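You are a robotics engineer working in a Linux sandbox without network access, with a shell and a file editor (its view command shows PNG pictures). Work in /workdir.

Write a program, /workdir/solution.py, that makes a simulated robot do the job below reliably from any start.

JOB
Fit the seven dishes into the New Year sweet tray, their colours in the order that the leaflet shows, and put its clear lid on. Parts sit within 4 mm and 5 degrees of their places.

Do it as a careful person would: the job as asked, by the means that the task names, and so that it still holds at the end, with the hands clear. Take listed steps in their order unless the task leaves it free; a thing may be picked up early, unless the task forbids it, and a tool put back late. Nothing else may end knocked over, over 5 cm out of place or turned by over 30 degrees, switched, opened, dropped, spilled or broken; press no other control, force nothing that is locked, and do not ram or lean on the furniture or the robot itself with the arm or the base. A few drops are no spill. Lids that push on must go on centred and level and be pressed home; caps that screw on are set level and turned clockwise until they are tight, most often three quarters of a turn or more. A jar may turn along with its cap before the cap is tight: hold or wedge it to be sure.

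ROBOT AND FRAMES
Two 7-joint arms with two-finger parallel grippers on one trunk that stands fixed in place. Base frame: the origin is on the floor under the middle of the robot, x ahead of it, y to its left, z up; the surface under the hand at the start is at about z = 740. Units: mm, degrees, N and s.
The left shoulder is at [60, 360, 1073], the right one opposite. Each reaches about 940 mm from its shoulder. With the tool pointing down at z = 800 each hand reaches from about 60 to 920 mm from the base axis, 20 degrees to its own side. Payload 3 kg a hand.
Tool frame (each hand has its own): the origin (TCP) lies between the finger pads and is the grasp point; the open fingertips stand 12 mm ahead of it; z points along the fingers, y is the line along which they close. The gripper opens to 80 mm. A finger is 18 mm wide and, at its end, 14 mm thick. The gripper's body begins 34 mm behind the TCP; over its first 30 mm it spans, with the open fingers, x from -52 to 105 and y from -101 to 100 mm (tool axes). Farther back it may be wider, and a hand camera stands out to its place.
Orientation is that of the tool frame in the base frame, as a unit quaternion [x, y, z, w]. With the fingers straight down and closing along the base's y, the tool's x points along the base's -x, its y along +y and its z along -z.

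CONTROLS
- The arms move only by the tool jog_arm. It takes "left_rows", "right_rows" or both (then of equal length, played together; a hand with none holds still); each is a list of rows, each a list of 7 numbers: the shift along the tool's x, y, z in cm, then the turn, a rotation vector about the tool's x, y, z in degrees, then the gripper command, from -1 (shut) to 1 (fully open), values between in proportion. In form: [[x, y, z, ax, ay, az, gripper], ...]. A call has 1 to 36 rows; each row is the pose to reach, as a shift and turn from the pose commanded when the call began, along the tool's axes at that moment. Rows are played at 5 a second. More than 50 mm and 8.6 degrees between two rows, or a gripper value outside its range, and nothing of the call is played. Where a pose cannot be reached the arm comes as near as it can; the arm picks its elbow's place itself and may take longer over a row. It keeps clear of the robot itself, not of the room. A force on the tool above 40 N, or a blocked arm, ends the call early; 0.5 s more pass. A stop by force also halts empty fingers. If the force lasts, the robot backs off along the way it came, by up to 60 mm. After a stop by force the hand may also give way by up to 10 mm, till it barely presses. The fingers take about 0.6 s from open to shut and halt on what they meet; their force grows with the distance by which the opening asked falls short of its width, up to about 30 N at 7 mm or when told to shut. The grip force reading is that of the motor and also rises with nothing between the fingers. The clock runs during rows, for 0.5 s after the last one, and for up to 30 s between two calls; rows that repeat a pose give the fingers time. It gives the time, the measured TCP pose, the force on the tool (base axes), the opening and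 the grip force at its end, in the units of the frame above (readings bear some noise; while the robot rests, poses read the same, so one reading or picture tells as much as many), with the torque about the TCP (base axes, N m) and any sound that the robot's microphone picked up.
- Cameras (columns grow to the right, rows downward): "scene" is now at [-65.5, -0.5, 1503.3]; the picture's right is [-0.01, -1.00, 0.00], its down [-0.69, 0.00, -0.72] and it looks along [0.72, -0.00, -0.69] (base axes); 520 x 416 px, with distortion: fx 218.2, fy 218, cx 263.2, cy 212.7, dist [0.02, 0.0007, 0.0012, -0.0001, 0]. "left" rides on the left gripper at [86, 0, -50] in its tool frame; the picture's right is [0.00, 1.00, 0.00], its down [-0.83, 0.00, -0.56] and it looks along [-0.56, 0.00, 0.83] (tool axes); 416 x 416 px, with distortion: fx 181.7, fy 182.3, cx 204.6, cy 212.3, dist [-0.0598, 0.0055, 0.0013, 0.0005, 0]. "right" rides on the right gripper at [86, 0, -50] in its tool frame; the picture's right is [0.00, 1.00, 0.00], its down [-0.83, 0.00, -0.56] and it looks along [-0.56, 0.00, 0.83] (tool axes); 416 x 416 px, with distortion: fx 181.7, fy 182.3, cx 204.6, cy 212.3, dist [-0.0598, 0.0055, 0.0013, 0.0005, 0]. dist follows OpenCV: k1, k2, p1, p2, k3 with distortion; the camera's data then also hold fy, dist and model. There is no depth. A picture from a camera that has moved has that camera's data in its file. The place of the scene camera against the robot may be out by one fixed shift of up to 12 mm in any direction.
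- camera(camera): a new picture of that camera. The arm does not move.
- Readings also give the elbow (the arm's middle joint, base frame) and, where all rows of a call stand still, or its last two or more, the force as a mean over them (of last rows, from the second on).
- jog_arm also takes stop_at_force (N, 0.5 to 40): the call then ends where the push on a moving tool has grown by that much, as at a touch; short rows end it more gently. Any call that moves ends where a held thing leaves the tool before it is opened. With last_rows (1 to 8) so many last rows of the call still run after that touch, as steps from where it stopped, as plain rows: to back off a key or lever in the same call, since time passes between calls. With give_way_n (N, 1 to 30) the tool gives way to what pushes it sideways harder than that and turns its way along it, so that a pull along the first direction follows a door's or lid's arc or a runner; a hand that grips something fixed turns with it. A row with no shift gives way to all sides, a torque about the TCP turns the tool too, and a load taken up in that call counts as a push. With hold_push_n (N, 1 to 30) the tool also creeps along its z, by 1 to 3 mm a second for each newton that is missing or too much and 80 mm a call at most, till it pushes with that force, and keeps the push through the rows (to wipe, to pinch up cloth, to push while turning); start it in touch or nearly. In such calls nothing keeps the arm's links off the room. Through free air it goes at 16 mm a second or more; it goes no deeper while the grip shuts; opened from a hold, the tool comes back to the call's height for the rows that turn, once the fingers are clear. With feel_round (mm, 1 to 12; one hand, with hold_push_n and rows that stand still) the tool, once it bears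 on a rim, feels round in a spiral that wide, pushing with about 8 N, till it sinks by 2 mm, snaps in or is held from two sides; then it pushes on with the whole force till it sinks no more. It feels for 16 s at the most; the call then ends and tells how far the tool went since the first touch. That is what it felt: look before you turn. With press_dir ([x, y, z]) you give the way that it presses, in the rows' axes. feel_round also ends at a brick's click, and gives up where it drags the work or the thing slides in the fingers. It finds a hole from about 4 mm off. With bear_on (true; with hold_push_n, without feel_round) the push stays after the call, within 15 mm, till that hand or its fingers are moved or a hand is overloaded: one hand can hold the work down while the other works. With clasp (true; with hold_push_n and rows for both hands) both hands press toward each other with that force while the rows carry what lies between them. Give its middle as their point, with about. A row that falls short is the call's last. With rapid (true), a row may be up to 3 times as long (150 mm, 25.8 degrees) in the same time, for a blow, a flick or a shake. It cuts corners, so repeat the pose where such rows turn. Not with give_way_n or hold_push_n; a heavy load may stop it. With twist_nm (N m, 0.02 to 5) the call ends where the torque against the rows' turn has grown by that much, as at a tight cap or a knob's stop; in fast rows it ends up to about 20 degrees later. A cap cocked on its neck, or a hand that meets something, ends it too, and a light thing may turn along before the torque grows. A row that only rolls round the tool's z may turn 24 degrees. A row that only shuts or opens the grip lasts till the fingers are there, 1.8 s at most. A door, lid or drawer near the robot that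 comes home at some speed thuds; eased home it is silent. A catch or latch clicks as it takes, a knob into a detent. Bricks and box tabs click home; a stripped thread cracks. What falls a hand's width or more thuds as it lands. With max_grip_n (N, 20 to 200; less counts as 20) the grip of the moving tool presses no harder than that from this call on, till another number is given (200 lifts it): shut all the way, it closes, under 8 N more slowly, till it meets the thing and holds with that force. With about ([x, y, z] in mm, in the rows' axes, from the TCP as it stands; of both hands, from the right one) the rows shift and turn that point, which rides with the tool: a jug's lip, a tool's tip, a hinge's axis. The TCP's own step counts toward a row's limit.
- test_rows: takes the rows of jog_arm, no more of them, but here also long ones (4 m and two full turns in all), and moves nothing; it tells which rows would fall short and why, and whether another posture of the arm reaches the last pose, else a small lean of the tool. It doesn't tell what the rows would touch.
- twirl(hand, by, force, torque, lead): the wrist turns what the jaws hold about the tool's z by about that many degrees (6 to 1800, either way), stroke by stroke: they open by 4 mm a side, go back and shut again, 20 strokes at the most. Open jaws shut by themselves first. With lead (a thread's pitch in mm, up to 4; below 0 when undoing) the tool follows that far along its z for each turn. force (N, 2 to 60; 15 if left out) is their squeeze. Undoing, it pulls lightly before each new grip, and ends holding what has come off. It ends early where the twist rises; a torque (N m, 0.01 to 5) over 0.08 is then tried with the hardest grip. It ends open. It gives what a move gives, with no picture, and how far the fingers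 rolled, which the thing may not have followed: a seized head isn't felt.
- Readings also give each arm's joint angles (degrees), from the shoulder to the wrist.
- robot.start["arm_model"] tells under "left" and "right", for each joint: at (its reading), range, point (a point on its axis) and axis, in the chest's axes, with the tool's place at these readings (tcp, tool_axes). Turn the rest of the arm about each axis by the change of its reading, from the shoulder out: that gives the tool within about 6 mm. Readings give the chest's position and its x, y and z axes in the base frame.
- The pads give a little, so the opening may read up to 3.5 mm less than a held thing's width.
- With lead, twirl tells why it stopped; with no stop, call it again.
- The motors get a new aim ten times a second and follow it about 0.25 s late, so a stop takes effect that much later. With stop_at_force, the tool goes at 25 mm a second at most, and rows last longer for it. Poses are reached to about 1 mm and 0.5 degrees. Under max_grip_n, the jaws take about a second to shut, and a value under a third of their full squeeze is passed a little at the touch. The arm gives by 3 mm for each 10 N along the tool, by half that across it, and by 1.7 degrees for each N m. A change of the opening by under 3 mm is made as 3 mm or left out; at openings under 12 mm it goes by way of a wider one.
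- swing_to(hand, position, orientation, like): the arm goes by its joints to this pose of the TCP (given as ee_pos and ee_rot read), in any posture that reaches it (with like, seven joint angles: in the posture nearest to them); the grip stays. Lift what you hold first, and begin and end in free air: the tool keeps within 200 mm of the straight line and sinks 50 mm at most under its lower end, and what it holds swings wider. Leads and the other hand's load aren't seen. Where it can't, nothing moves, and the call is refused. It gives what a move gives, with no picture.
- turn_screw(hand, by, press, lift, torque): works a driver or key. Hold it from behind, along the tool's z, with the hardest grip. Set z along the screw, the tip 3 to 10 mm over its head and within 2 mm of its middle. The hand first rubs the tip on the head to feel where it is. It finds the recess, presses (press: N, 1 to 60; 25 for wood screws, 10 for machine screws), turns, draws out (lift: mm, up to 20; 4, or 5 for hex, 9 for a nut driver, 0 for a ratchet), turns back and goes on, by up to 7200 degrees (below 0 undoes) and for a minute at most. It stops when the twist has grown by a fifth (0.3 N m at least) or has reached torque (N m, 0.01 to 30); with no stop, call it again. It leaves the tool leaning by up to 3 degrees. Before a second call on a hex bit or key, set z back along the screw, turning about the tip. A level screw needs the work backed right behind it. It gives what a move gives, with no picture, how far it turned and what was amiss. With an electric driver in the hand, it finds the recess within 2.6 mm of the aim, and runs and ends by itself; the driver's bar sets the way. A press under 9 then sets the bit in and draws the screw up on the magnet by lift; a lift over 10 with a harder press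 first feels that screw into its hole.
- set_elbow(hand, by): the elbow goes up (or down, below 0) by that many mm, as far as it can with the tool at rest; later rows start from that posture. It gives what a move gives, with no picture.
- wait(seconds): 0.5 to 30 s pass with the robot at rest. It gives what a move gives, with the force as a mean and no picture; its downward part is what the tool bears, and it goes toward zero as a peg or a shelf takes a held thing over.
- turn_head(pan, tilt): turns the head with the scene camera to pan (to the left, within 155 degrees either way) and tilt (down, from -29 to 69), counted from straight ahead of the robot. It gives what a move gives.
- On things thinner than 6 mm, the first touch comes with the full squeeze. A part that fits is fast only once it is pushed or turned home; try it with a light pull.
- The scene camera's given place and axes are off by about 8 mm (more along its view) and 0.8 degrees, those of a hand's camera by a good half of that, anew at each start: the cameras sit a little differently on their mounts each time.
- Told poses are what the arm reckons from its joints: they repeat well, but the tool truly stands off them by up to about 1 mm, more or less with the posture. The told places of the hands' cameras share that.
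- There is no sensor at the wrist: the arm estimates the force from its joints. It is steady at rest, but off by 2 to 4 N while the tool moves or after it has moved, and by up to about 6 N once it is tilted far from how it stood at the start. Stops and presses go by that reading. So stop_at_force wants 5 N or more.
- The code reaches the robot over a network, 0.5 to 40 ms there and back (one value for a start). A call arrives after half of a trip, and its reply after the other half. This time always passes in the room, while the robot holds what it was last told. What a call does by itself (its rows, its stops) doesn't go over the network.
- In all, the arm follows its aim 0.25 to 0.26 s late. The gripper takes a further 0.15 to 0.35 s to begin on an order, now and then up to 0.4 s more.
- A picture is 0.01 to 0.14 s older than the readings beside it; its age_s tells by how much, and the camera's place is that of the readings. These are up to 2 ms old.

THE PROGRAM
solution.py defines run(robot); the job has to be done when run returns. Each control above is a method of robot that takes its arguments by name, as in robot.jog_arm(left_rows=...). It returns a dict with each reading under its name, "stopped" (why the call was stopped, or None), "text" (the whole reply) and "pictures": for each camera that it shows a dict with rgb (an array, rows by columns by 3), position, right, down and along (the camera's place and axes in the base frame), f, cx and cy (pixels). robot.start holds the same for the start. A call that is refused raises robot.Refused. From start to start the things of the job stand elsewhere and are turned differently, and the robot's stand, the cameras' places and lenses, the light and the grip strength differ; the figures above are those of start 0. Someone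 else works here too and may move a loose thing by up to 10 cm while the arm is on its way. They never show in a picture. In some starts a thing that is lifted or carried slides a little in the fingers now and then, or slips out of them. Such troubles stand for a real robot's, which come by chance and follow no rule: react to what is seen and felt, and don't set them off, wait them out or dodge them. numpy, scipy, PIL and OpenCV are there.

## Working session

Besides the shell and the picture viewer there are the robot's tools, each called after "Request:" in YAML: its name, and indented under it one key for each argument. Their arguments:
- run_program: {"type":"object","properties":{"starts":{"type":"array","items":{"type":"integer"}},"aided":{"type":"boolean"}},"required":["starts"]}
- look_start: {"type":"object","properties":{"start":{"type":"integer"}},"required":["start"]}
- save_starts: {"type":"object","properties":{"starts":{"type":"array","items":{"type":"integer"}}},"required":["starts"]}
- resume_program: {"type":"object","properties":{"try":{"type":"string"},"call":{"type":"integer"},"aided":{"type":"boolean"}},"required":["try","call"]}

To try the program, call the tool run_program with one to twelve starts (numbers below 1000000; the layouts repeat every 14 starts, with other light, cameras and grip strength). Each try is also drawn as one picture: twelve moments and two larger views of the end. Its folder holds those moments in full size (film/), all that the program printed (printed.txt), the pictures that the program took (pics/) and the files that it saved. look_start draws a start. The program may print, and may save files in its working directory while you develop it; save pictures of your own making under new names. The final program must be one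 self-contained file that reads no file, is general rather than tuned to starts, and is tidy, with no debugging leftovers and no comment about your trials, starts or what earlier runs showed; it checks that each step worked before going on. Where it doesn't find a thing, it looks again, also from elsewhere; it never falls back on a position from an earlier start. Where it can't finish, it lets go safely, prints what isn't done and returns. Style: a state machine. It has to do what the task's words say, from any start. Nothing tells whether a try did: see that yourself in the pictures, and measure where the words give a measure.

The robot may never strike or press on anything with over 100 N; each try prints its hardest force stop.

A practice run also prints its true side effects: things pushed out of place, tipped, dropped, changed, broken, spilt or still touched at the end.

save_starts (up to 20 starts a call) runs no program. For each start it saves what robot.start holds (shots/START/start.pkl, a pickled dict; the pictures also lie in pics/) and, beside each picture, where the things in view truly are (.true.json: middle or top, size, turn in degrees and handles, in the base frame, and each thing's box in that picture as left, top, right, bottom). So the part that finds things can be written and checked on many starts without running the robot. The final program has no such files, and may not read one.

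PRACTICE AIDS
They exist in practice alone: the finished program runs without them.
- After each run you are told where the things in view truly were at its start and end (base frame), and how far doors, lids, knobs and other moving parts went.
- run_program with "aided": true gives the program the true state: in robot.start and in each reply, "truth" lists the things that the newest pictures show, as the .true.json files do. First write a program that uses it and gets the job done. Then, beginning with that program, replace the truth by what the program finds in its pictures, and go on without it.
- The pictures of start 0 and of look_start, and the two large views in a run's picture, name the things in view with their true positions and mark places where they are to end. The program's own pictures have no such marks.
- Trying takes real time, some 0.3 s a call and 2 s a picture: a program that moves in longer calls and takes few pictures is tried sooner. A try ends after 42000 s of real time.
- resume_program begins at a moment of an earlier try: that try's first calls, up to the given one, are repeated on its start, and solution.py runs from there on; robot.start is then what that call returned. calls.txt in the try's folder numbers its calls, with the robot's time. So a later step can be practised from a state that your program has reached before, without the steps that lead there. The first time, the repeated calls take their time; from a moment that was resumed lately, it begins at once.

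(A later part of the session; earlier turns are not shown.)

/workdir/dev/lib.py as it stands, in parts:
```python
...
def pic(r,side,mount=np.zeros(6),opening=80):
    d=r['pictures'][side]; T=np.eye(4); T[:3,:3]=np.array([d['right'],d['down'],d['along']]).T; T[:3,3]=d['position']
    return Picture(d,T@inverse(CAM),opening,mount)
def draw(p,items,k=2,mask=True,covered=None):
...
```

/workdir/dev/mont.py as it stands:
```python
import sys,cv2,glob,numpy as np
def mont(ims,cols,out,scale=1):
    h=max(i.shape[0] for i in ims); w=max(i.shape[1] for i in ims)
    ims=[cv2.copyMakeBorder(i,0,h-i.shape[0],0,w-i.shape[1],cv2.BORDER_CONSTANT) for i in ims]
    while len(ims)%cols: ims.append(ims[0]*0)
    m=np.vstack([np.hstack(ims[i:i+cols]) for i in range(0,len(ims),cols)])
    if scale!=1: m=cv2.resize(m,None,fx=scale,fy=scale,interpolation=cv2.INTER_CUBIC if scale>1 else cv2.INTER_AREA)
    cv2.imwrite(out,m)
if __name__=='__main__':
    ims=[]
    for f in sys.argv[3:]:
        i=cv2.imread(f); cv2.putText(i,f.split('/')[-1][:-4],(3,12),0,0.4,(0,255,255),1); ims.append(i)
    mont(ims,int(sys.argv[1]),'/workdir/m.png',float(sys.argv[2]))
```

```bash
cd /workdir; ls; ls src dev runs; cat src/1_geometry.py
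```

```text
dev
m.png
m1.png
pics
runs
shots
solution.py
src
start0
tab.py
dev:
base.py
crop.py
e1.py
e2.py
e3.py
e4.py
e5.py
geo.py
lib.py
m1.py
m2.py
m3.py
m4.py
mont.py
t1.py
v1.py
x1.npy
x2.npy

runs:
002_start1
003_start0
004_start0
005_start0
006_start0
010_start29
010_start3
010_start30
010_start37
010_start38
010_start49
010_start52
010_start7

src:
1_geometry.py
2_vision.py
"""Fits seven dishes into the New Year sweet tray as its leaflet shows, and puts the lid on.

The parts are found by fitting their outlines to the hand cameras' pictures. Each dish is
pinched by a wall, since the tray has no room for fingers around it. The job runs as a state
machine (class Job). Units: mm, degrees, N. Poses are 4 x 4 matrices in the base frame.
"""
import itertools
from dataclasses import dataclass

import cv2
import numpy as np
from scipy.optimize import least_squares, linear_sum_assignment
from scipy.spatial.transform import Rotation

# ------------------------------------------------------------------ measures of the parts
TABLE = 740.0
DISH_HEIGHT, RIM_HEIGHT, RIM_RADIUS, SWEETS_HEIGHT = 33.0, 31.5, 1.3, 21.0
SLOT_RADIUS = 64.0                  # from the tray's middle to the middle of an outer dish
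TRAY_RADIUS, TRAY_FLOOR, TRAY_HEIGHT = 107.0, 9.0, 23.0
TRAY_WALL_INSIDE, TRAY_WALL_MIDDLE = 95.5, 98.3
TRAY_PROFILE = ((107.0, 0.5), (107.0, 6.0), (100.5, 17.0), (98.0, 23.0))    # radius, height
RIDGE_SECTION = np.array([(-1.0, 9.0), (1.0, 9.0), (1.0, 15.5), (0.0, 18.5), (-1.0, 15.5)])
RIDGE_APOTHEM = 31.8
LID_RADIUS, LID_PLATE, LID_HEIGHT, LID_SEAT = 105.0, 42.0, 66.0, 6.0
KNOB_PROFILE = ((10.7, 50.0), (10.7, 62.0), (7.0, 66.0))
LEAFLET_WIDTH, LEAFLET_LENGTH, LEAFLET_LEAN = 400.0, 285.0, 20.0

UP = np.array([0.0, 0.0, 1.0])


# ------------------------------------------------------------------ geometry
def unit(vectors):
    return vectors / np.maximum(np.linalg.norm(vectors, axis=-1, keepdims=True), 1e-9)


def wrap(angle, period=360.0):
    return (angle + period / 2) % period - period / 2


def heading(angle):
    """The level unit vector (or vectors) at that angle from the x axis."""
    angle = np.radians(angle)
    return np.stack([np.cos(angle), np.sin(angle), np.zeros_like(angle)], -1)


def bearing(vector):
    return np.degrees(np.arctan2(vector[..., 1], vector[..., 0]))


def screw(values):
    """The pose made of a shift and a rotation vector."""
    matrix = np.eye(4)
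    matrix[:3, :3] = cv2.Rodrigues(np.radians(np.asarray(values[3:6], float)))[0]
    matrix[:3, 3] = values[:3]
    return matrix


def level(x=0.0, y=0.0, z=0.0, yaw=0.0):
    return screw([x, y, z, 0.0, 0.0, yaw])


def raised(pose, height):
    return level(z=height) @ pose


def inverse(pose):
    return np.linalg.inv(pose)


def placed(pose, points):
    return points @ pose[:3, :3].T + pose[:3, 3]


def yaw_of(pose):
    return bearing(pose[..., :3, 0])


def tilt_of(pose):
    return np.degrees(np.arccos(np.clip(abs(pose[2, 2]), 0.0, 1.0)))


def turn_between(first, second):
    return np.degrees(Rotation.from_matrix(first[:3, :3].T @ second[:3, :3]).magnitude())


def apart(first, second):
    """The level distance between two poses."""
    return np.linalg.norm(first[:2, 3] - second[:2, 3])


def flattened(pose, z):
    return level(pose[0, 3], pose[1, 3], z, yaw_of(pose))


def circle(radius, z, count):
    return heading(np.arange(count) * 360.0 / count) * radius + UP * z


def cross_level(eye, points, z):
    """Where the lines of sight from the eye to the points pass the height z."""
    rays = points - eye
    return eye + rays * ((z - eye[2]) / np.minimum(rays[:, 2], -1e-6))[:, None]


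def convex_hull(points):
    """The hull of level points, counter-clockwise."""
    return cv2.convexHull(np.float32(points[:, :2]))[:, 0].astype(float)


def depth_inside(polygon, points):
    """How far the points lie inside a convex, counter-clockwise polygon."""
    sides = unit(np.roll(polygon, -1, 0) - polygon)
    offsets = points[..., None, :2] - polygon
    return (sides[:, 0] * offsets[..., 1] - sides[:, 1] * offsets[..., 0]).min(-1)


def along_sides(starts, ends, spacing, margin):
    """Evenly spread points on straight sides, and the sides' directions there."""
    points, tangents = [], []
    for start, end in zip(starts, ends):
        length = np.linalg.norm(end - start)
        steps = np.linspace(margin, length - margin, int((length - 2 * margin) / spacing) + 1)
        points.append(start + unit(end - start) * steps[:, None])
        tangents.append(np.tile(unit(end - start), (len(steps), 1)))
    return np.vstack(points), np.vstack(tangents)
```

```bash
cd /workdir; cat src/2_vision.py; cat dev/lib.py; cat dev/base.py
```

```text
# ------------------------------------------------------------------ pictures
LIGHT, WARM, GOLD = range(3)        # the channels of a picture
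WEAKEST_EDGE = np.array([3.0, 3.0, 3.0])


class Picture:
    """A hand camera's picture, with the pose and the opening of that hand."""

    def __init__(self, data, tool, opening, mount):
        self.rgb = np.asarray(data["rgb"], np.float32)
        self.tool = tool
        self.focal = np.array([data["f"], data.get("fy", data["f"])])
        self.centre = np.array([data["cx"], data["cy"]])
        self.distortion = np.asarray(data.get("dist", np.zeros(5)), float)
        self.told = np.eye(4)
        axes = np.array([data["right"], data["down"], data["along"]], float).T
        self.told[:3, :3] = Rotation.from_matrix(axes).as_matrix()
        self.told[:3, 3] = data["position"]
        self.set_mount(mount)
        self.balanced = self.rgb / self._colour_cast()
        red, green, blue = self.balanced.transpose(2, 0, 1)
        smooth = cv2.GaussianBlur(green + blue, (0, 0), 1.0)
        self.channels = [cv2.GaussianBlur(channel, (0, 0), 0.5) for channel in (
            self.rgb.mean(2), red - blue, 200.0 * (green - blue) / (smooth + 20.0))]
        self.gripper = self.cover(self._gripper_solids(opening))

    def set_mount(self, mount):
        """Corrects the told pose of the camera by the error of its mount."""
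        self.camera = self.told @ screw(mount)
        self.eye = self.camera[:3, 3]

    def _colour_cast(self):
        """The commonest nearly grey colour, which is the table's."""
        pixels = cv2.blur(self.rgb, (5, 5))[:-50:3, ::3].reshape(-1, 3) + 1.0
        pixels = pixels[(pixels.max(1) < 240) & (pixels.min(1) > 25)]
        ratios = np.log(pixels[:, [0, 2]] / pixels[:, [1]])
        counts, bins, _ = np.histogram2d(*ratios.T, bins=50, range=[[-0.45, 0.45]] * 2)
        peak = np.unravel_index(cv2.GaussianBlur(counts, (0, 0), 1.0).argmax(), counts.shape)
        red, blue = np.exp(bins[list(peak)] + (bins[1] - bins[0]) / 2)
        return np.float32([red, 1.0, blue])

    def _gripper_solids(self, opening):
        def block(*levels):
            return np.array([(x, y, z) for half, ys, z in levels for x in (-half, half) for y in ys])

        pad = block((9.5, (0, 14), 12), (9.5, (0, 17), -6))
        link = block((9.5, (6, 17), 0), (10, (8, 27), -22), (12, (6, 32), -36))
        fingers = [(part + [0, opening / 2, 0]) * [1, side, 1]
                   for part in (pad, link) for side in (-1, 1)]
        body = [block((27, (y, y + 25), -34), (40, (y, y + 25), -55)) for y in range(-100, 100, 25)]
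        return [placed(self.tool, solid) for solid in fingers + body]

    def project(self, points):
        local = (points - self.eye) @ self.camera[:3, :3]
        flat = local[..., :2] / np.maximum(local[..., 2:], 1.0)
        flat = flat * np.minimum(1.0, 2.2 / np.linalg.norm(flat + 1e-9, axis=-1, keepdims=True))
        x, y = flat[..., 0], flat[..., 1]
        square = x * x + y * y
        k1, k2, p1, p2, k3 = self.distortion
        radial = 1 + square * (k1 + square * (k2 + square * k3))
        bent = np.stack([x * radial + 2 * p1 * x * y + p2 * (square + 2 * x * x),
                         y * radial + p1 * (square + 2 * y * y) + 2 * p2 * x * y], -1)
        return bent * self.focal + self.centre

    def cover(self, solids):
        """The mask of the pixels on or beside these convex solids."""
        mask = np.zeros(self.rgb.shape[:2], np.uint8)
        for solid in solids:
            cv2.fillConvexPoly(mask, cv2.convexHull(np.int32(np.round(self.project(solid)))), 1)
        return cv2.dilate(mask, cv2.getStructuringElement(cv2.MORPH_ELLIPSE, (7, 7))) > 0

    def shows(self, pixels, covered=None):
        """Which pixels lie in the picture, off the gripper and off the covered mask."""
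        height, width = self.gripper.shape
        columns = np.clip(np.round(pixels[..., 0]), 0, width - 1).astype(int)
        rows = np.clip(np.round(pixels[..., 1]), 0, height - 1).astype(int)
        hidden = self.gripper if covered is None else self.gripper | covered
        inside = (columns > 3) & (columns < width - 4) & (rows > 3) & (rows < height - 4)
        return inside & ~hidden[rows, columns]

    @staticmethod
    def sample(image, pixels):
        """The image's values at a two-dimensional array of pixels."""
        return cv2.remap(image, np.float32(pixels), None, cv2.INTER_LINEAR,
                         borderMode=cv2.BORDER_REPLICATE)

    def colour(self, points, covered=None):
        """The median colour of those points that are in view, or None."""
        pixels = self.project(points)
        pixels = pixels[self.shows(pixels, covered)]
        if len(pixels) < 8:
            return None
        values = self.sample(self.balanced, pixels[None])[0]
        sound = self.sample(self.rgb, pixels[None])[0].max(1) < 245
        return np.median(values[sound] if sound.sum() >= 8 else values, 0)


def saturation(rgb):
    return 1.0 - (rgb.min(-1) + 8.0) / (rgb.max(-1) + 8.0)


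def hue(rgb):
    red, green, blue = rgb
    return np.degrees(np.arctan2(np.sqrt(3) * (green - blue), 2 * red - green - blue))


def colour_gap(first, second):
    return np.hypot(wrap(hue(first) - hue(second)), 25 * (saturation(first) - saturation(second)))


# ------------------------------------------------------------------ outlines of the parts
# An outline is an array with one row for each edge point, in the frame of its part: the point,
# the edge's direction, the direction in which the channel's value rises, and that channel.
def edges(points, tangents, rising, channel):
    return np.column_stack([points, tangents, rising, np.full(len(points), channel)])


def swept_edges(eye, points, tangents, section, channel):
    """Both silhouettes of a bar with that cross-section, which runs through the points."""
    across = np.cross(UP, tangents)
    corners = points[:, None] + across[:, None] * section[:, :1] + UP * section[:, 1:]
    sideways = unit(np.cross(corners.mean(1) - eye, tangents))
    spread = (unit(corners - eye) * sideways[:, None]).sum(-1)
    rows = np.arange(len(points))
    return np.vstack([edges(corners[rows, spread.argmin(1)], tangents, sideways, channel),
                      edges(corners[rows, spread.argmax(1)], tangents, -sideways, channel)])


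def turned_edges(eye, profile, count, channel):
    """The silhouette of a round part, made of the outermost arcs of its profile's circles."""
    found = []
    for radius, z in profile:
        points = circle(radius, z, count)
        outermost = np.ones(count, bool)
        for other, height in profile:
            outermost &= np.linalg.norm(cross_level(eye, points, height)[:, :2], axis=1) > other - 1e-3
        outward = circle(1.0, 0.0, count)[outermost]
        found.append(edges(points[outermost], np.cross(UP, outward), -outward, channel))
    return found


class DishShape:
    """A thin-walled dish. Its frame stands in the middle of its foot."""

    def __init__(self, corners, period):
        self.corners = np.asarray(corners, float)
        self.period = period
        foot = np.column_stack([self.corners, np.zeros(len(corners))])
        self.sides = foot, np.roll(foot, -1, 0)
        self.rim, self.tangents = along_sides(*self.sides, 3.5, 3.0)
        self.rim += UP * RIM_HEIGHT
        outside = foot + unit(foot) * 1.6
        self.solid = np.vstack([outside, outside + UP * DISH_HEIGHT])
        grid = np.mgrid[-45:46:3, -45:46:3, 0:1].reshape(3, -1).T
        self.sweets = grid[depth_inside(self.corners, grid) > 5] + UP * SWEETS_HEIGHT

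    def outline(self, eye):
        return swept_edges(eye, self.rim, self.tangents, circle(RIM_RADIUS, 0, 16)[:, :2], LIGHT)

    def colour(self, picture, pose, covered=None):
        eye = placed(inverse(pose), picture.eye)
        visible = depth_inside(self.corners, cross_level(eye, self.sweets, DISH_HEIGHT)) > 4
        return picture.colour(placed(pose, self.sweets[visible]), covered)


SECTOR = DishShape(np.array([(35.6, -16.2), (81.8, -42.9), (89.7, -22.4), (92.45, 0.0), (89.7, 22.4),
                             (81.8, 42.9), (35.6, 16.2)]) - [SLOT_RADIUS, 0.0], 360.0)
HEXAGON = DishShape(heading(np.arange(30.0, 360.0, 60.0))[:, :2] * 28.0 / np.cos(np.pi / 6), 60.0)


def tray_outline(eye):
    """The tray's silhouette and its ridges. Its x axis runs through an outer compartment."""
    spokes = heading(np.arange(30.0, 360.0, 60.0))
    hub = spokes * RIDGE_APOTHEM / np.cos(np.pi / 6)
    points, tangents = along_sides(np.vstack([hub, hub]),
                                   np.vstack([np.roll(hub, -1, 0), spokes * 90.0]), 5.0, 6.0)
    ridges = swept_edges(eye, points, tangents, RIDGE_SECTION, GOLD)
    over_wall = np.linalg.norm(cross_level(eye, ridges[:, :3], TRAY_HEIGHT)[:, :2], axis=1)
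    return np.vstack(turned_edges(eye, TRAY_PROFILE, 120, WARM)
                     + [ridges[over_wall < TRAY_WALL_INSIDE - 3]])


def knob_outline(eye):
    """The flanks and the far edge of the lid's knob. The lid's frame stands in its foot."""
    (radius, low), (_, high), _ = KNOB_PROFILE
    swing = np.degrees(np.arccos(min(1.0, radius / np.linalg.norm(eye[:2]))))
    found = turned_edges(eye, KNOB_PROFILE, 40, WARM)[1:]
    if np.linalg.norm(eye[:2]) > 3 * radius:
        for outward in heading(bearing(eye) + np.array([-swing, swing])):
            points = outward * radius + UP * np.linspace(low, high, 6)[:, None]
            found.append(edges(points, np.tile(UP, (6, 1)), np.tile(-outward, (6, 1)), WARM))
    return np.vstack(found)


def moved_outline(outline, pose):
    """The outline of a part as seen in the frame in which it has that pose."""
    def in_frame(eye):
        rows = outline(placed(inverse(pose), eye))
        turn = pose[:3, :3].T
        return edges(placed(pose, rows[:, :3]), rows[:, 3:6] @ turn, rows[:, 6:9] @ turn, rows[:, 9])
    return in_frame


# ------------------------------------------------------------------ fitting outlines
@dataclass
class Match:
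    """Points of an outline, and the edges that a picture has near them."""
    points: np.ndarray
    pixels: np.ndarray
    normals: np.ndarray
    channels: np.ndarray
    weights: np.ndarray
    share_in_view: float

    def misses(self, picture, pose):
        return ((picture.project(placed(pose, self.points)) - self.pixels) * self.normals).sum(1)


@dataclass
class Fit:
    pose: np.ndarray
    support: float          # the share of the outline in view that lies on edges
    match: Match


def match_edges(picture, outline, pose, reach, covered):
    """Looks across the outline for edges up to `reach` pixels away."""
    rows = outline(placed(inverse(pose), picture.eye))
    points, turn = placed(pose, rows[:, :3]), pose[:3, :3].T
    pixels = picture.project(points)
    along = unit(picture.project(points + rows[:, 3:6] @ turn) - pixels)
    normals = along[:, ::-1] * [1, -1]
    rising = picture.project(points + rows[:, 6:9] @ turn) - pixels
    normals *= np.where((normals * rising).sum(1) < 0, -1, 1)[:, None]
    seen = picture.shows(pixels, covered)
    rows, pixels, along, normals = rows[seen], pixels[seen], along[seen], normals[seen]
    channels = rows[:, 9].astype(int)

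    steps = np.arange(-reach - 1, reach + 1.01, 0.5)
    across = pixels[:, None] + normals[:, None] * steps[:, None]
    profiles = np.zeros(across.shape[:2])
    for channel in np.unique(channels):
        own = channels == channel
        for shift in (-1.2, 0.0, 1.2):
            profiles[own] += picture.sample(
                picture.channels[channel], across[own] + along[own, None] * shift) / 3
    slopes = (profiles[:, 2:] - profiles[:, :-2]) / WEAKEST_EDGE[channels, None]
    before, here, after = slopes[:, :-2], slopes[:, 1:-1], slopes[:, 2:]
    steps = steps[2:-2]
    peaks = (here >= before) & (here > after) & (here > 1.0)
    merit = np.where(peaks, np.sqrt(abs(here)) * np.exp(-(steps / reach) ** 2), 0.0)
    best = np.arange(len(rows)), merit.argmax(1)
    bend = np.minimum(before[best] - 2 * here[best] + after[best], -1e-6)
    offsets = steps[best[1]] + 0.25 * np.clip((before[best] - after[best]) / bend, -1, 1)
    weights = np.where(peaks[best], np.clip(here[best] / 4.0, 0.0, 1.0), 0.0)
    return Match(rows[:, :3], pixels + normals * offsets[:, None], normals, channels, weights,
                 seen.mean())


def fit_outline(picture, outline, guess, freedom, covered=None, frame=None, reaches=(6, 4, 2.5, 2)):
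    """Moves a guessed pose until the outline lies on the picture's edges.

    `freedom` tells how far the pose may be off along and about the axes of `frame`. Blur widens
    thin lines, so each channel also gets an offset of its edges.
    """
    frame = guess if frame is None else frame
    local = inverse(frame) @ guess
    stiffness = 1.0 / np.square(np.r_[freedom, 0.3, 0.3, 0.3])
    values = np.zeros(9)
    for reach in reaches:
        match = match_edges(picture, outline, frame @ screw(values) @ local, reach, covered)
        widening = np.eye(3)[match.channels]

        def misses(trial):
            return match.misses(picture, frame @ screw(trial) @ local) - widening @ trial[6:]

        errors = misses(values)
        slopes = np.column_stack([(misses(values + 0.01 * step) - errors) / 0.01
                                  for step in np.eye(9)[:6]] + [-widening])
        for scale in (reach, reach / 2, reach / 3):
            weighted = slopes.T * match.weights / (1 + (errors / scale) ** 2) ** 2
            change = np.linalg.solve(weighted @ slopes + np.diag(stiffness),
                                     -weighted @ errors - stiffness * values)
            values, errors = values + change, errors + slopes @ change
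    hits = (match.weights > 0) & (abs(errors) < 0.9)
    return Fit(frame @ screw(values) @ local, hits.sum() / max(len(hits), 12), match)


STANDING = (15.0, 15.0, 1.0, 0.1, 0.1, 10.0)        # the freedom of a part that stands level
LOOSE = (10.0, 10.0, 8.0, 8.0, 8.0, 10.0)


# ------------------------------------------------------------------ searching the table
class TableView:
    """A picture redrawn as a map of the level plane at some height over the table."""
    CELL = 2.0
    GRID = np.mgrid[400:1100:CELL, -650:600:CELL].transpose(1, 2, 0)

    def __init__(self, picture, height, covered=None):
        self.z = TABLE + height
        points = np.dstack([self.GRID, np.full(self.GRID.shape[:2], self.z)])
        pixels = picture.project(points)
        distance = np.linalg.norm(points - picture.eye, axis=-1)
        self.valid = (picture.shows(pixels, covered) & (distance < 520)
                      & (picture.eye[2] - self.z > 0.38 * distance))
        self.rgb = picture.sample(picture.balanced, pixels)
        self.coloured = np.clip((saturation(self.rgb) - 0.12) / 0.15, 0, 1) * self.valid

    def mean_within(self, values, inner, outer, least):
        """The mean of the visible values in a ring about each cell; 0 if too little is seen."""
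        size = int(outer / self.CELL)
        radii = np.hypot(*np.mgrid[-size:size + 1, -size:size + 1]) * self.CELL
        kernel = np.float32((radii >= inner) & (radii <= outer))
        total, count = (cv2.filter2D(np.float32(layer), -1, kernel / kernel.sum(),
                                     borderType=cv2.BORDER_CONSTANT)
                        for layer in (values * self.valid, self.valid))
        return total / np.maximum(count, least)

    def peaks(self, scores, least, distance, count):
        """The cells of the highest scores that lie at least that distance apart."""
        scores = np.float32(scores)
        for _ in range(count):
            row, column = np.unravel_index(scores.argmax(), scores.shape)
            if scores[row, column] < least:
                return
            yield row, column
            cv2.circle(scores, (int(column), int(row)), int(distance / self.CELL), 0.0, -1)


@dataclass
class Sighting:
    shape: DishShape
    pose: np.ndarray
    colour: np.ndarray
    quality: float


def rim_scores(view, shape, rows, columns):
    """For each of these cells, how well a rim fits about it, and at which yaw."""
    white = cv2.GaussianBlur(np.log(view.rgb.min(2) + 15.0), (0, 0), 0.5)
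    border = 30
    lines = []
    for x, y, _ in heading(np.arange(0.0, 180.0, 15.0)) * 5.0 / view.CELL:
        beside = (cv2.warpAffine(white, np.float32([[1, 0, side * y], [0, 1, side * x]]),
                                 white.shape[::-1]) for side in (-1, 1))
        line = sum(np.clip((white - other) / 0.25, -0.3, 1) for other in beside) / 2
        lines.append(np.pad(np.where(view.valid, line, 0.3), border))
    lines = np.array(lines)
    yaws = np.arange(0.0, shape.period, 4.0)
    scores = []
    for yaw in yaws:
        cells = np.round(placed(level(yaw=yaw), shape.rim[::2]) / view.CELL).astype(int) + border
        ways = np.round((bearing(shape.tangents[::2]) + yaw + 90) / 15).astype(int) % 12
        scores.append(lines[ways, rows[:, None] + cells[:, 0], columns[:, None] + cells[:, 1]].mean(1))
    return np.max(scores, 0), yaws[np.argmax(scores, 0)]


def find_dishes(picture, covered=None, foot=0.0):
    """The dishes that stand with their feet at that height over the table."""
    view = TableView(picture, foot + RIM_HEIGHT, covered)
    rows, columns = np.nonzero(view.mean_within(view.coloured, 0, 26, 0.6) > 0.12)
    if not len(rows):
        return []
    found = []
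    for shape in (SECTOR, HEXAGON):
        scores, yaws = np.zeros((2, *view.valid.shape))
        scores[rows, columns], yaws[rows, columns] = rim_scores(view, shape, rows, columns)
        for cell in view.peaks(scores, 0.42, 12, 16):
            guess = level(*view.GRID[cell], TABLE + foot, yaws[cell])
            fit = fit_outline(picture, shape.outline, guess, (6, 6, 2.5, 0.1, 0.1, 6), covered,
                              reaches=(3, 2.5, 2))
            colour = shape.colour(picture, fit.pose, covered)
            if (fit.support > 0.55 and fit.match.share_in_view > 0.7 and colour is not None
                    and saturation(colour) > 0.13):
                quality = fit.support * np.sqrt(fit.match.share_in_view) * (0.5 + scores[cell] / 2)
                found.append(Sighting(shape, fit.pose, colour, quality))
    return distinct(found)


def distinct(sightings):
    """Of sightings that overlap, the best one."""
    kept = []
    for sighting in sorted(sightings, key=lambda each: -each.quality):
        if all(apart(sighting.pose, other.pose) > 45 for other in kept):
            kept.append(sighting)
    return kept


def find_tray(picture, covered=None):
    """The best fit of the tray: a large red disc."""
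    view = TableView(picture, 14.0, covered)
    red = np.clip((view.rgb[..., 0] / (view.rgb[..., 1:].max(2) + 5) - 1.3) / 0.4, 0, 1)
    scores = view.mean_within(red, 70, 102, 0.6) - view.mean_within(red, 112, 130, 0.6)
    fits = []
    for cell in view.peaks(scores, 0.3, 60, 2):
        guess = level(*view.GRID[cell], TABLE)
        centred = fit_outline(picture, tray_outline, guess, STANDING[:5] + (0.1,), covered,
                              reaches=(12, 6, 3)).pose
        fits += [fit_outline(picture, tray_outline, centred @ level(yaw=yaw), (3, 3, 2.5, 0.1, 0.1, 6),
                             covered, reaches=(4, 2.5, 2)) for yaw in np.arange(0.0, 60.0, 6.0)]
    fits = [fit for fit in fits if fit.support > 0.55 and fit.match.share_in_view > 0.3]
    return max(fits, key=lambda fit: fit.support, default=None)


def find_knobs(picture, covered=None, foot=0.0):
    """Fits of the lid's knob: a small golden spot with nothing coloured about it."""
    view = TableView(picture, foot + 57.0, covered)
    red, green, blue = view.rgb.transpose(2, 0, 1)
    golden = view.coloured * (green > blue + 0.35 * (red - blue)) * (red > green)
    scores = view.mean_within(golden, 0, 9, 0.9) - 2 * view.mean_within(golden, 24, 36, 0.5)
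    fits = [fit_outline(picture, knob_outline, level(*view.GRID[cell], TABLE + foot),
                        (8, 8, 0.5, 0.1, 0.1, 0.1), covered) for cell in view.peaks(scores, 0.6, 30, 6)]
    return [fit for fit in fits if fit.support > 0.6 and fit.match.share_in_view > 0.7]


def camera_mount(views, start):
    """The error of a camera's mount that makes fits of one dish from several sides agree."""
    def misses(values):
        pose = level(*values[6:8], TABLE, values[8])
        offsets = values[9:].reshape(-1, 3)
        errors = []
        for (picture, fit), offset in zip(views, offsets):
            picture.set_mount(values[:6])
            errors.append(fit.match.misses(picture, level(*offset) @ pose) * fit.match.weights)
        return np.concatenate(errors + [values[:6] / (4, 4, 6, 0.4, 0.4, 0.4), offsets.ravel() / 0.5])

    first = views[0][1].pose
    values = np.r_[start, first[:2, 3], yaw_of(first), np.zeros(3 * len(views))]
    values = least_squares(misses, values, loss="soft_l1", f_scale=1.0, max_nfev=30).x
    return values[:6], level(*values[6:8], TABLE, values[8])


import glob,sys,pickle,json,time
sys.path.insert(0,'/workdir/dev')
from mont import mont
for _f in sorted(glob.glob('/workdir/src/*.py')): exec(compile(open(_f).read(),_f,'exec'))
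np.set_printoptions(suppress=True,linewidth=200,precision=2)
CAM=np.eye(4); CAM[:3,3]=[86,0,-50]; _a=np.radians(34.11); CAM[:3,:3]=np.array([[0,1,0],[-np.cos(_a),0,-np.sin(_a)],[-np.sin(_a),0,np.cos(_a)]]).T
def pic(r,side,mount=np.zeros(6),opening=80):
    d=r['pictures'][side]; T=np.eye(4); T[:3,:3]=np.array([d['right'],d['down'],d['along']]).T; T[:3,3]=d['position']
    return Picture(d,T@inverse(CAM),opening,mount)
def draw(p,items,k=2,mask=True,covered=None):
    im=cv2.resize(np.uint8(p.rgb[...,::-1]),None,fx=k,fy=k,interpolation=cv2.INTER_CUBIC)
    if mask:
        m=cv2.resize(np.uint8(p.gripper if covered is None else p.gripper|covered),None,fx=k,fy=k,interpolation=0); cv2.drawContours(im,cv2.findContours(m,cv2.RETR_LIST,1)[0],-1,(255,128,0),1)
    for outline,T in items:
        u=p.project(placed(T,outline(placed(inverse(T),p.eye))[:,:3]))
        for x,y in u:
            x,y=int(round((x+.5)*k-.5)),int(round((y+.5)*k-.5))
            if 0<=x<im.shape[1] and 0<=y<im.shape[0]: im[y,x]=(0,255,0); im[y,x-1]=(0,255,0)
    return im
import numpy as np, cv2, pickle, time
from scipy.spatial.transform import Rotation as Rot

def Rz(a): return Rot.from_euler('z',a,degrees=True).as_matrix()
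def Ry(a): return Rot.from_euler('y',a,degrees=True).as_matrix()
def Rx(a): return Rot.from_euler('x',a,degrees=True).as_matrix()
DOWN=np.diag([-1.,1,-1])
def ori(yaw=0,pitch=0):
    "pitch>0: fingers point along the yaw direction (camera side goes down)"
    return Rz(yaw)@Ry(-pitch)@DOWN
def reach(side,p,R):
    sh=np.array([60,360 if side=='left' else -360,1073.]); u=R[:,2]
    d=np.array(p)-207*u-sh; h=d@u
    return 719.3-np.hypot(np.sqrt(d@d-h*h)-88,h)

class Arm:
    def __init__(s,robot,side):
        s.r=robot; s.side=side; s.last=robot.start
        s.p,s.R=s.meas(); s.g=s.last[side+'_width']/40-1
        x=-s.R[:,0]; s.yaw=np.degrees(np.arctan2(x[1],x[0])); s.pitch=0
    def meas(s):
        return np.array(s.last[s.side+'_ee_pos'],float),Rot.from_quat(s.last[s.side+'_ee_rot']).as_matrix()
    def go(s,p,yaw=None,pitch=None,g=None,step=40,astep=7,hold=1,**kw):
        yaw=s.yaw if yaw is None else yaw; pitch=s.pitch if pitch is None else pitch
        g=s.g if g is None else g; p=np.array(p,float)
        n=int(max(1,np.ceil(np.linalg.norm(p-s.p)/step),np.ceil(np.hypot(yaw-s.yaw,pitch-s.pitch)/astep)))
        if n>34 or abs(yaw-s.yaw)>170:
            s.go((p+s.p)/2,(yaw+s.yaw)/2,(pitch+s.pitch)/2,g,step,astep,0,**kw)
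            return s.go(p,yaw,pitch,g,step,astep,hold,**kw)
        rows=[]
        for k in range(1,n+1):
            f=k/n; R=ori(s.yaw+f*(yaw-s.yaw),s.pitch+f*(pitch-s.pitch))
            rows.append([*(s.R.T@(p-s.p)*f/10),*Rot.from_matrix(s.R.T@R).as_rotvec(degrees=True),g])
        rows+= [rows[-1]]*hold
        s.last=s.r.jog_arm(**{s.side+'_rows':[[float(x) for x in r] for r in rows]},**kw)
        s.p,s.R,s.g,s.yaw,s.pitch=p,R,g,yaw,pitch
        mp,mR=s.meas(); ae=Rot.from_matrix(mR@R.T).as_rotvec(degrees=True)
        print(s.side[0],np.round(p,1),round(yaw,1),round(pitch,1),'m%.0f'%reach(s.side,p,R),'err',np.round(mp-s.p,1),np.round(ae,1),'F',s.last[s.side+'_ft_force'],'w',s.last[s.side+'_width'],s.last[s.side+'_gripper_force'],'J',np.round(s.last[s.side+'_joint angles']).astype(int),s.last['stopped'] or '')
        if s.last['stopped'] or np.linalg.norm(mp-s.p)>2.5 or np.linalg.norm(ae)>1: s.p,s.R=mp,mR
        return s.last
LOG=[]
def shot(robot,cam,tag):
    r=robot.camera(camera=cam)
    LOG.append((tag,cam,r))
    pickle.dump(LOG,open('log.pkl','wb'))
    return r
```

View /workdir/start0/pics/000_scene.png

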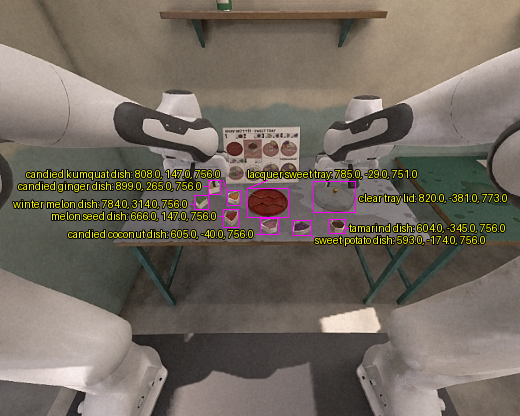

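```bash
cd /workdir; cat dev/t1.py; cat dev/e5.py; cat dev/mont.py; cat shots/0/pics/*scene.true.json | head -c 3000; ls runs/010_start7 runs/010_start7/pics
```

```text
from lib import *
for s in (7,29,38,49,37,52,3):
    L=pickle.load(open(f'/workdir/runs/010_start{s}/log.pkl','rb'))
    TT={t['name']:t for _,_,r in L[::-1] for t in r['truth']}
    for i,(tag,side,r) in enumerate(L):
        if tag not in('survey','leaf'): continue
        t0=time.time(); p=pic(r,side); F=find_dishes(p); tr=find_tray(p); kn=find_knobs(p)
        out=[]
        for f in F:
            n,t=min(TT.items(),key=lambda kv:np.linalg.norm(np.array(kv[1]['centre'][:2])-f.pose[:2,3])); d=np.linalg.norm(np.array(t['centre'][:2])-f.pose[:2,3]); e=wrap(yaw_of(f.pose)-t['yaw'],f.shape.period)
            out.append(f"{n.split()[-2][:4]} q{f.quality:.2f} h{hue(f.colour):.0f}"+(f" BAD({f.pose[:2,3]},{e:.0f})" if d>12 or abs(e)>4 else ''))
        print(s,side[0],tag[:4],'%.1fs'%(time.time()-t0),'|'.join(out),'T',None if tr is None else (round(tr.support,2).item(),round(wrap(yaw_of(tr.pose)-TT['lacquer sweet tray']['yaw'],60),1).item()),'K',[(round(k.support,2).item(),round(np.linalg.norm(k.pose[:2,3]-TT['clear tray lid']['centre'][:2]))) for k in kn])
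import builtins
def run(robot):
    global print
    print=lambda *a:None
    T={t['name']:t for t in robot.start['truth']}
    L=Arm(robot,'left'); R=Arm(robot,'right')
    def v(A,tag,p,yaw,pitch,g=None):
        A.go(p,yaw,pitch,g); r=shot(robot,A.side,tag)
        T.update({t['name']:t for t in r['truth']})
    def cal(A,c,yaws):
        for yaw,pitch,h,back in yaws:
            Q=ori(yaw,pitch); look=Q@np.array([-0.35,0,0.937])
            cam=np.array([c[0],c[1],773])-look*h
            p=cam-Q@np.array([86,0,-50]); p[2]=max(p[2],830)
            v(A,'cal',p,yaw,pitch)
    R.go([480,-450,1020])
    v(L,'survey',[700,300,980],0,-10); v(L,'survey',[760,180,980],0,0)
    cal(L,T['melon seed dish']['centre'],[(60,-10,150,0),(-30,0,130,0),(-110,-10,200,0),(-190,-25,150,0)])
    L.go([600,300,950],-90,0); L.go([480,450,1020],0,0)
    v(R,'survey',[700,-300,980],0,-10); v(R,'survey',[740,-80,980],0,-10); v(R,'leaf',[780,-80,980],0,20)
    cal(R,T['sweet potato dish']['centre'],[(-60,-10,150,0),(30,0,130,0),(110,-10,200,0),(190,-25,150,0)])
    c=np.array(T['lacquer sweet tray']['centre'])
    v(R,'tray',[c[0]-20,c[1]-10,835],200,-20,-0.5)
    v(R,'tray',[c[0]-70,c[1]-10,835],120,-15)
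    v(R,'tray',[c[0]-70,c[1]-40,835],20,-10)
    c=np.array(T['clear tray lid']['centre'])
    R.go([720,-250,880],90,0)
    v(R,'lid',[c[0]-30,c[1],850],90,-10,0.2)
    v(R,'lid',[c[0],c[1],845],180,-15)
import sys,cv2,glob,numpy as np
def mont(ims,cols,out,scale=1):
    h=max(i.shape[0] for i in ims); w=max(i.shape[1] for i in ims)
    ims=[cv2.copyMakeBorder(i,0,h-i.shape[0],0,w-i.shape[1],cv2.BORDER_CONSTANT) for i in ims]
    while len(ims)%cols: ims.append(ims[0]*0)
    m=np.vstack([np.hstack(ims[i:i+cols]) for i in range(0,len(ims),cols)])
    if scale!=1: m=cv2.resize(m,None,fx=scale,fy=scale,interpolation=cv2.INTER_CUBIC if scale>1 else cv2.INTER_AREA)
    cv2.imwrite(out,m)
if __name__=='__main__':
    ims=[]
    for f in sys.argv[3:]:
        i=cv2.imread(f); cv2.putText(i,f.split('/')[-1][:-4],(3,12),0,0.4,(0,255,255),1); ims.append(i)
    mont(ims,int(sys.argv[1]),'/workdir/m.png',float(sys.argv[2]))
{"time_s": 0.0, "things": [{"name": "lacquer sweet tray", "centre": [785.0, -29.0, 751.0], "size": [214.0, 214.0, 23.0], "yaw": -92.0, "tilt": 0, "foot_top_z": [740.0, 763.0], "box": [247, 188, 288, 217]}, {"name": "melon seed dish", "centre": [666.0, 147.0, 756.0], "size": [60.0, 90.0, 33.0], "yaw": -104.0, "tilt": 0, "foot_top_z": [740.0, 773.0], "box": [223, 209, 238, 227]}, {"name": "candied ginger dish", "centre": [899.0, 265.0, 756.0], "size": [60.0, 90.0, 33.0], "yaw": 88.0, "tilt": 0, "foot_top_z": [740.0, 773.0], "box": [208, 180, 220, 194]}, {"name": "sweet potato dish", "centre": [593.0, -174.0, 756.0], "size": [60.0, 90.0, 33.0], "yaw": -159.0, "tilt": 0, "foot_top_z": [740.0, 773.0], "box": [292, 220, 311, 235]}, {"name": "candied kumquat dish", "centre": [808.0, 147.0, 756.0], "size": [60.0, 90.0, 33.0], "yaw": -89.0, "tilt": 0, "foot_top_z": [740.0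, 773.0], "box": [227, 190, 240, 205]}, {"name": "winter melon dish", "centre": [784.0, 314.0, 756.0], "size": [60.0, 90.0, 33.0], "yaw": 117.0, "tilt": 0, "foot_top_z": [740.0, 773.0], "box": [194, 195, 208, 209]}, {"name": "candied coconut dish", "centre": [605.0, -40.0, 756.0], "size": [60.0, 90.0, 33.0], "yaw": 22.0, "tilt": 0, "foot_top_z": [740.0, 773.0], "box": [260, 218, 278, 234]}, {"name": "tamarind dish", "centre": [604.0, -345.0, 756.0], "size": [59.0, 68.0, 33.0], "yaw": -65.0, "tilt": 0, "foot_top_z": [740.0, 773.0], "box": [329, 219, 345, 233]}, {"name": "clear tray lid", "centre": [820.0, -381.0, 773.0], "size": [210.0, 210.0, 66.0], "yaw": -110.0, "tilt": 0, "foot_top_z": [740.0, 806.0], "box": [313, 181, 355, 212]}]}runs/010_start7:
calls.txt
film
film.png
log.pkl
pics
printed.txt
solution.py

runs/010_start7/pics:
000_left.json
000_left.png
000_right.json
000_right.png
000_scene.json
000_scene.png
003_left.json
003_left.png
006_left.json
006_left.png
008_left.json
008_left.png
011_left.json
011_left.png
013_left.json
013_left.png
016_left.json
016_left.png
021_right.json
021_right.png
023_right.json
023_right.png
026_right.json
026_right.png
028_right.json
028_right.png
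031_right.json
031_right.png
033_right.json
033_right.png
036_right.json
036_right.png
038_right.json
038_right.png
041_right.json
041_right.png
043_right.json
043_right.png
047_right.json
047_right.png
049_right.json
049_right.png
```

```bash
cd /workdir/dev; cat > v2.py <<'E'
exec(open('lib.py').read())
ims=[]
for s in (7,29,38,49,37,52):
    L=pickle.load(open(f'../runs/010_start{s}/log.pkl','rb'))
    for tag,cam,r in L:
        if tag=='leaf':
            p=pic(r,cam); ims.append(draw(p,[],k=2)[:560,100:760])
cv2.imwrite('../m.png',np.vstack([np.hstack(ims[:3]),np.hstack(ims[3:6])]))
E
python v2.py
```

```text
(no output)
```

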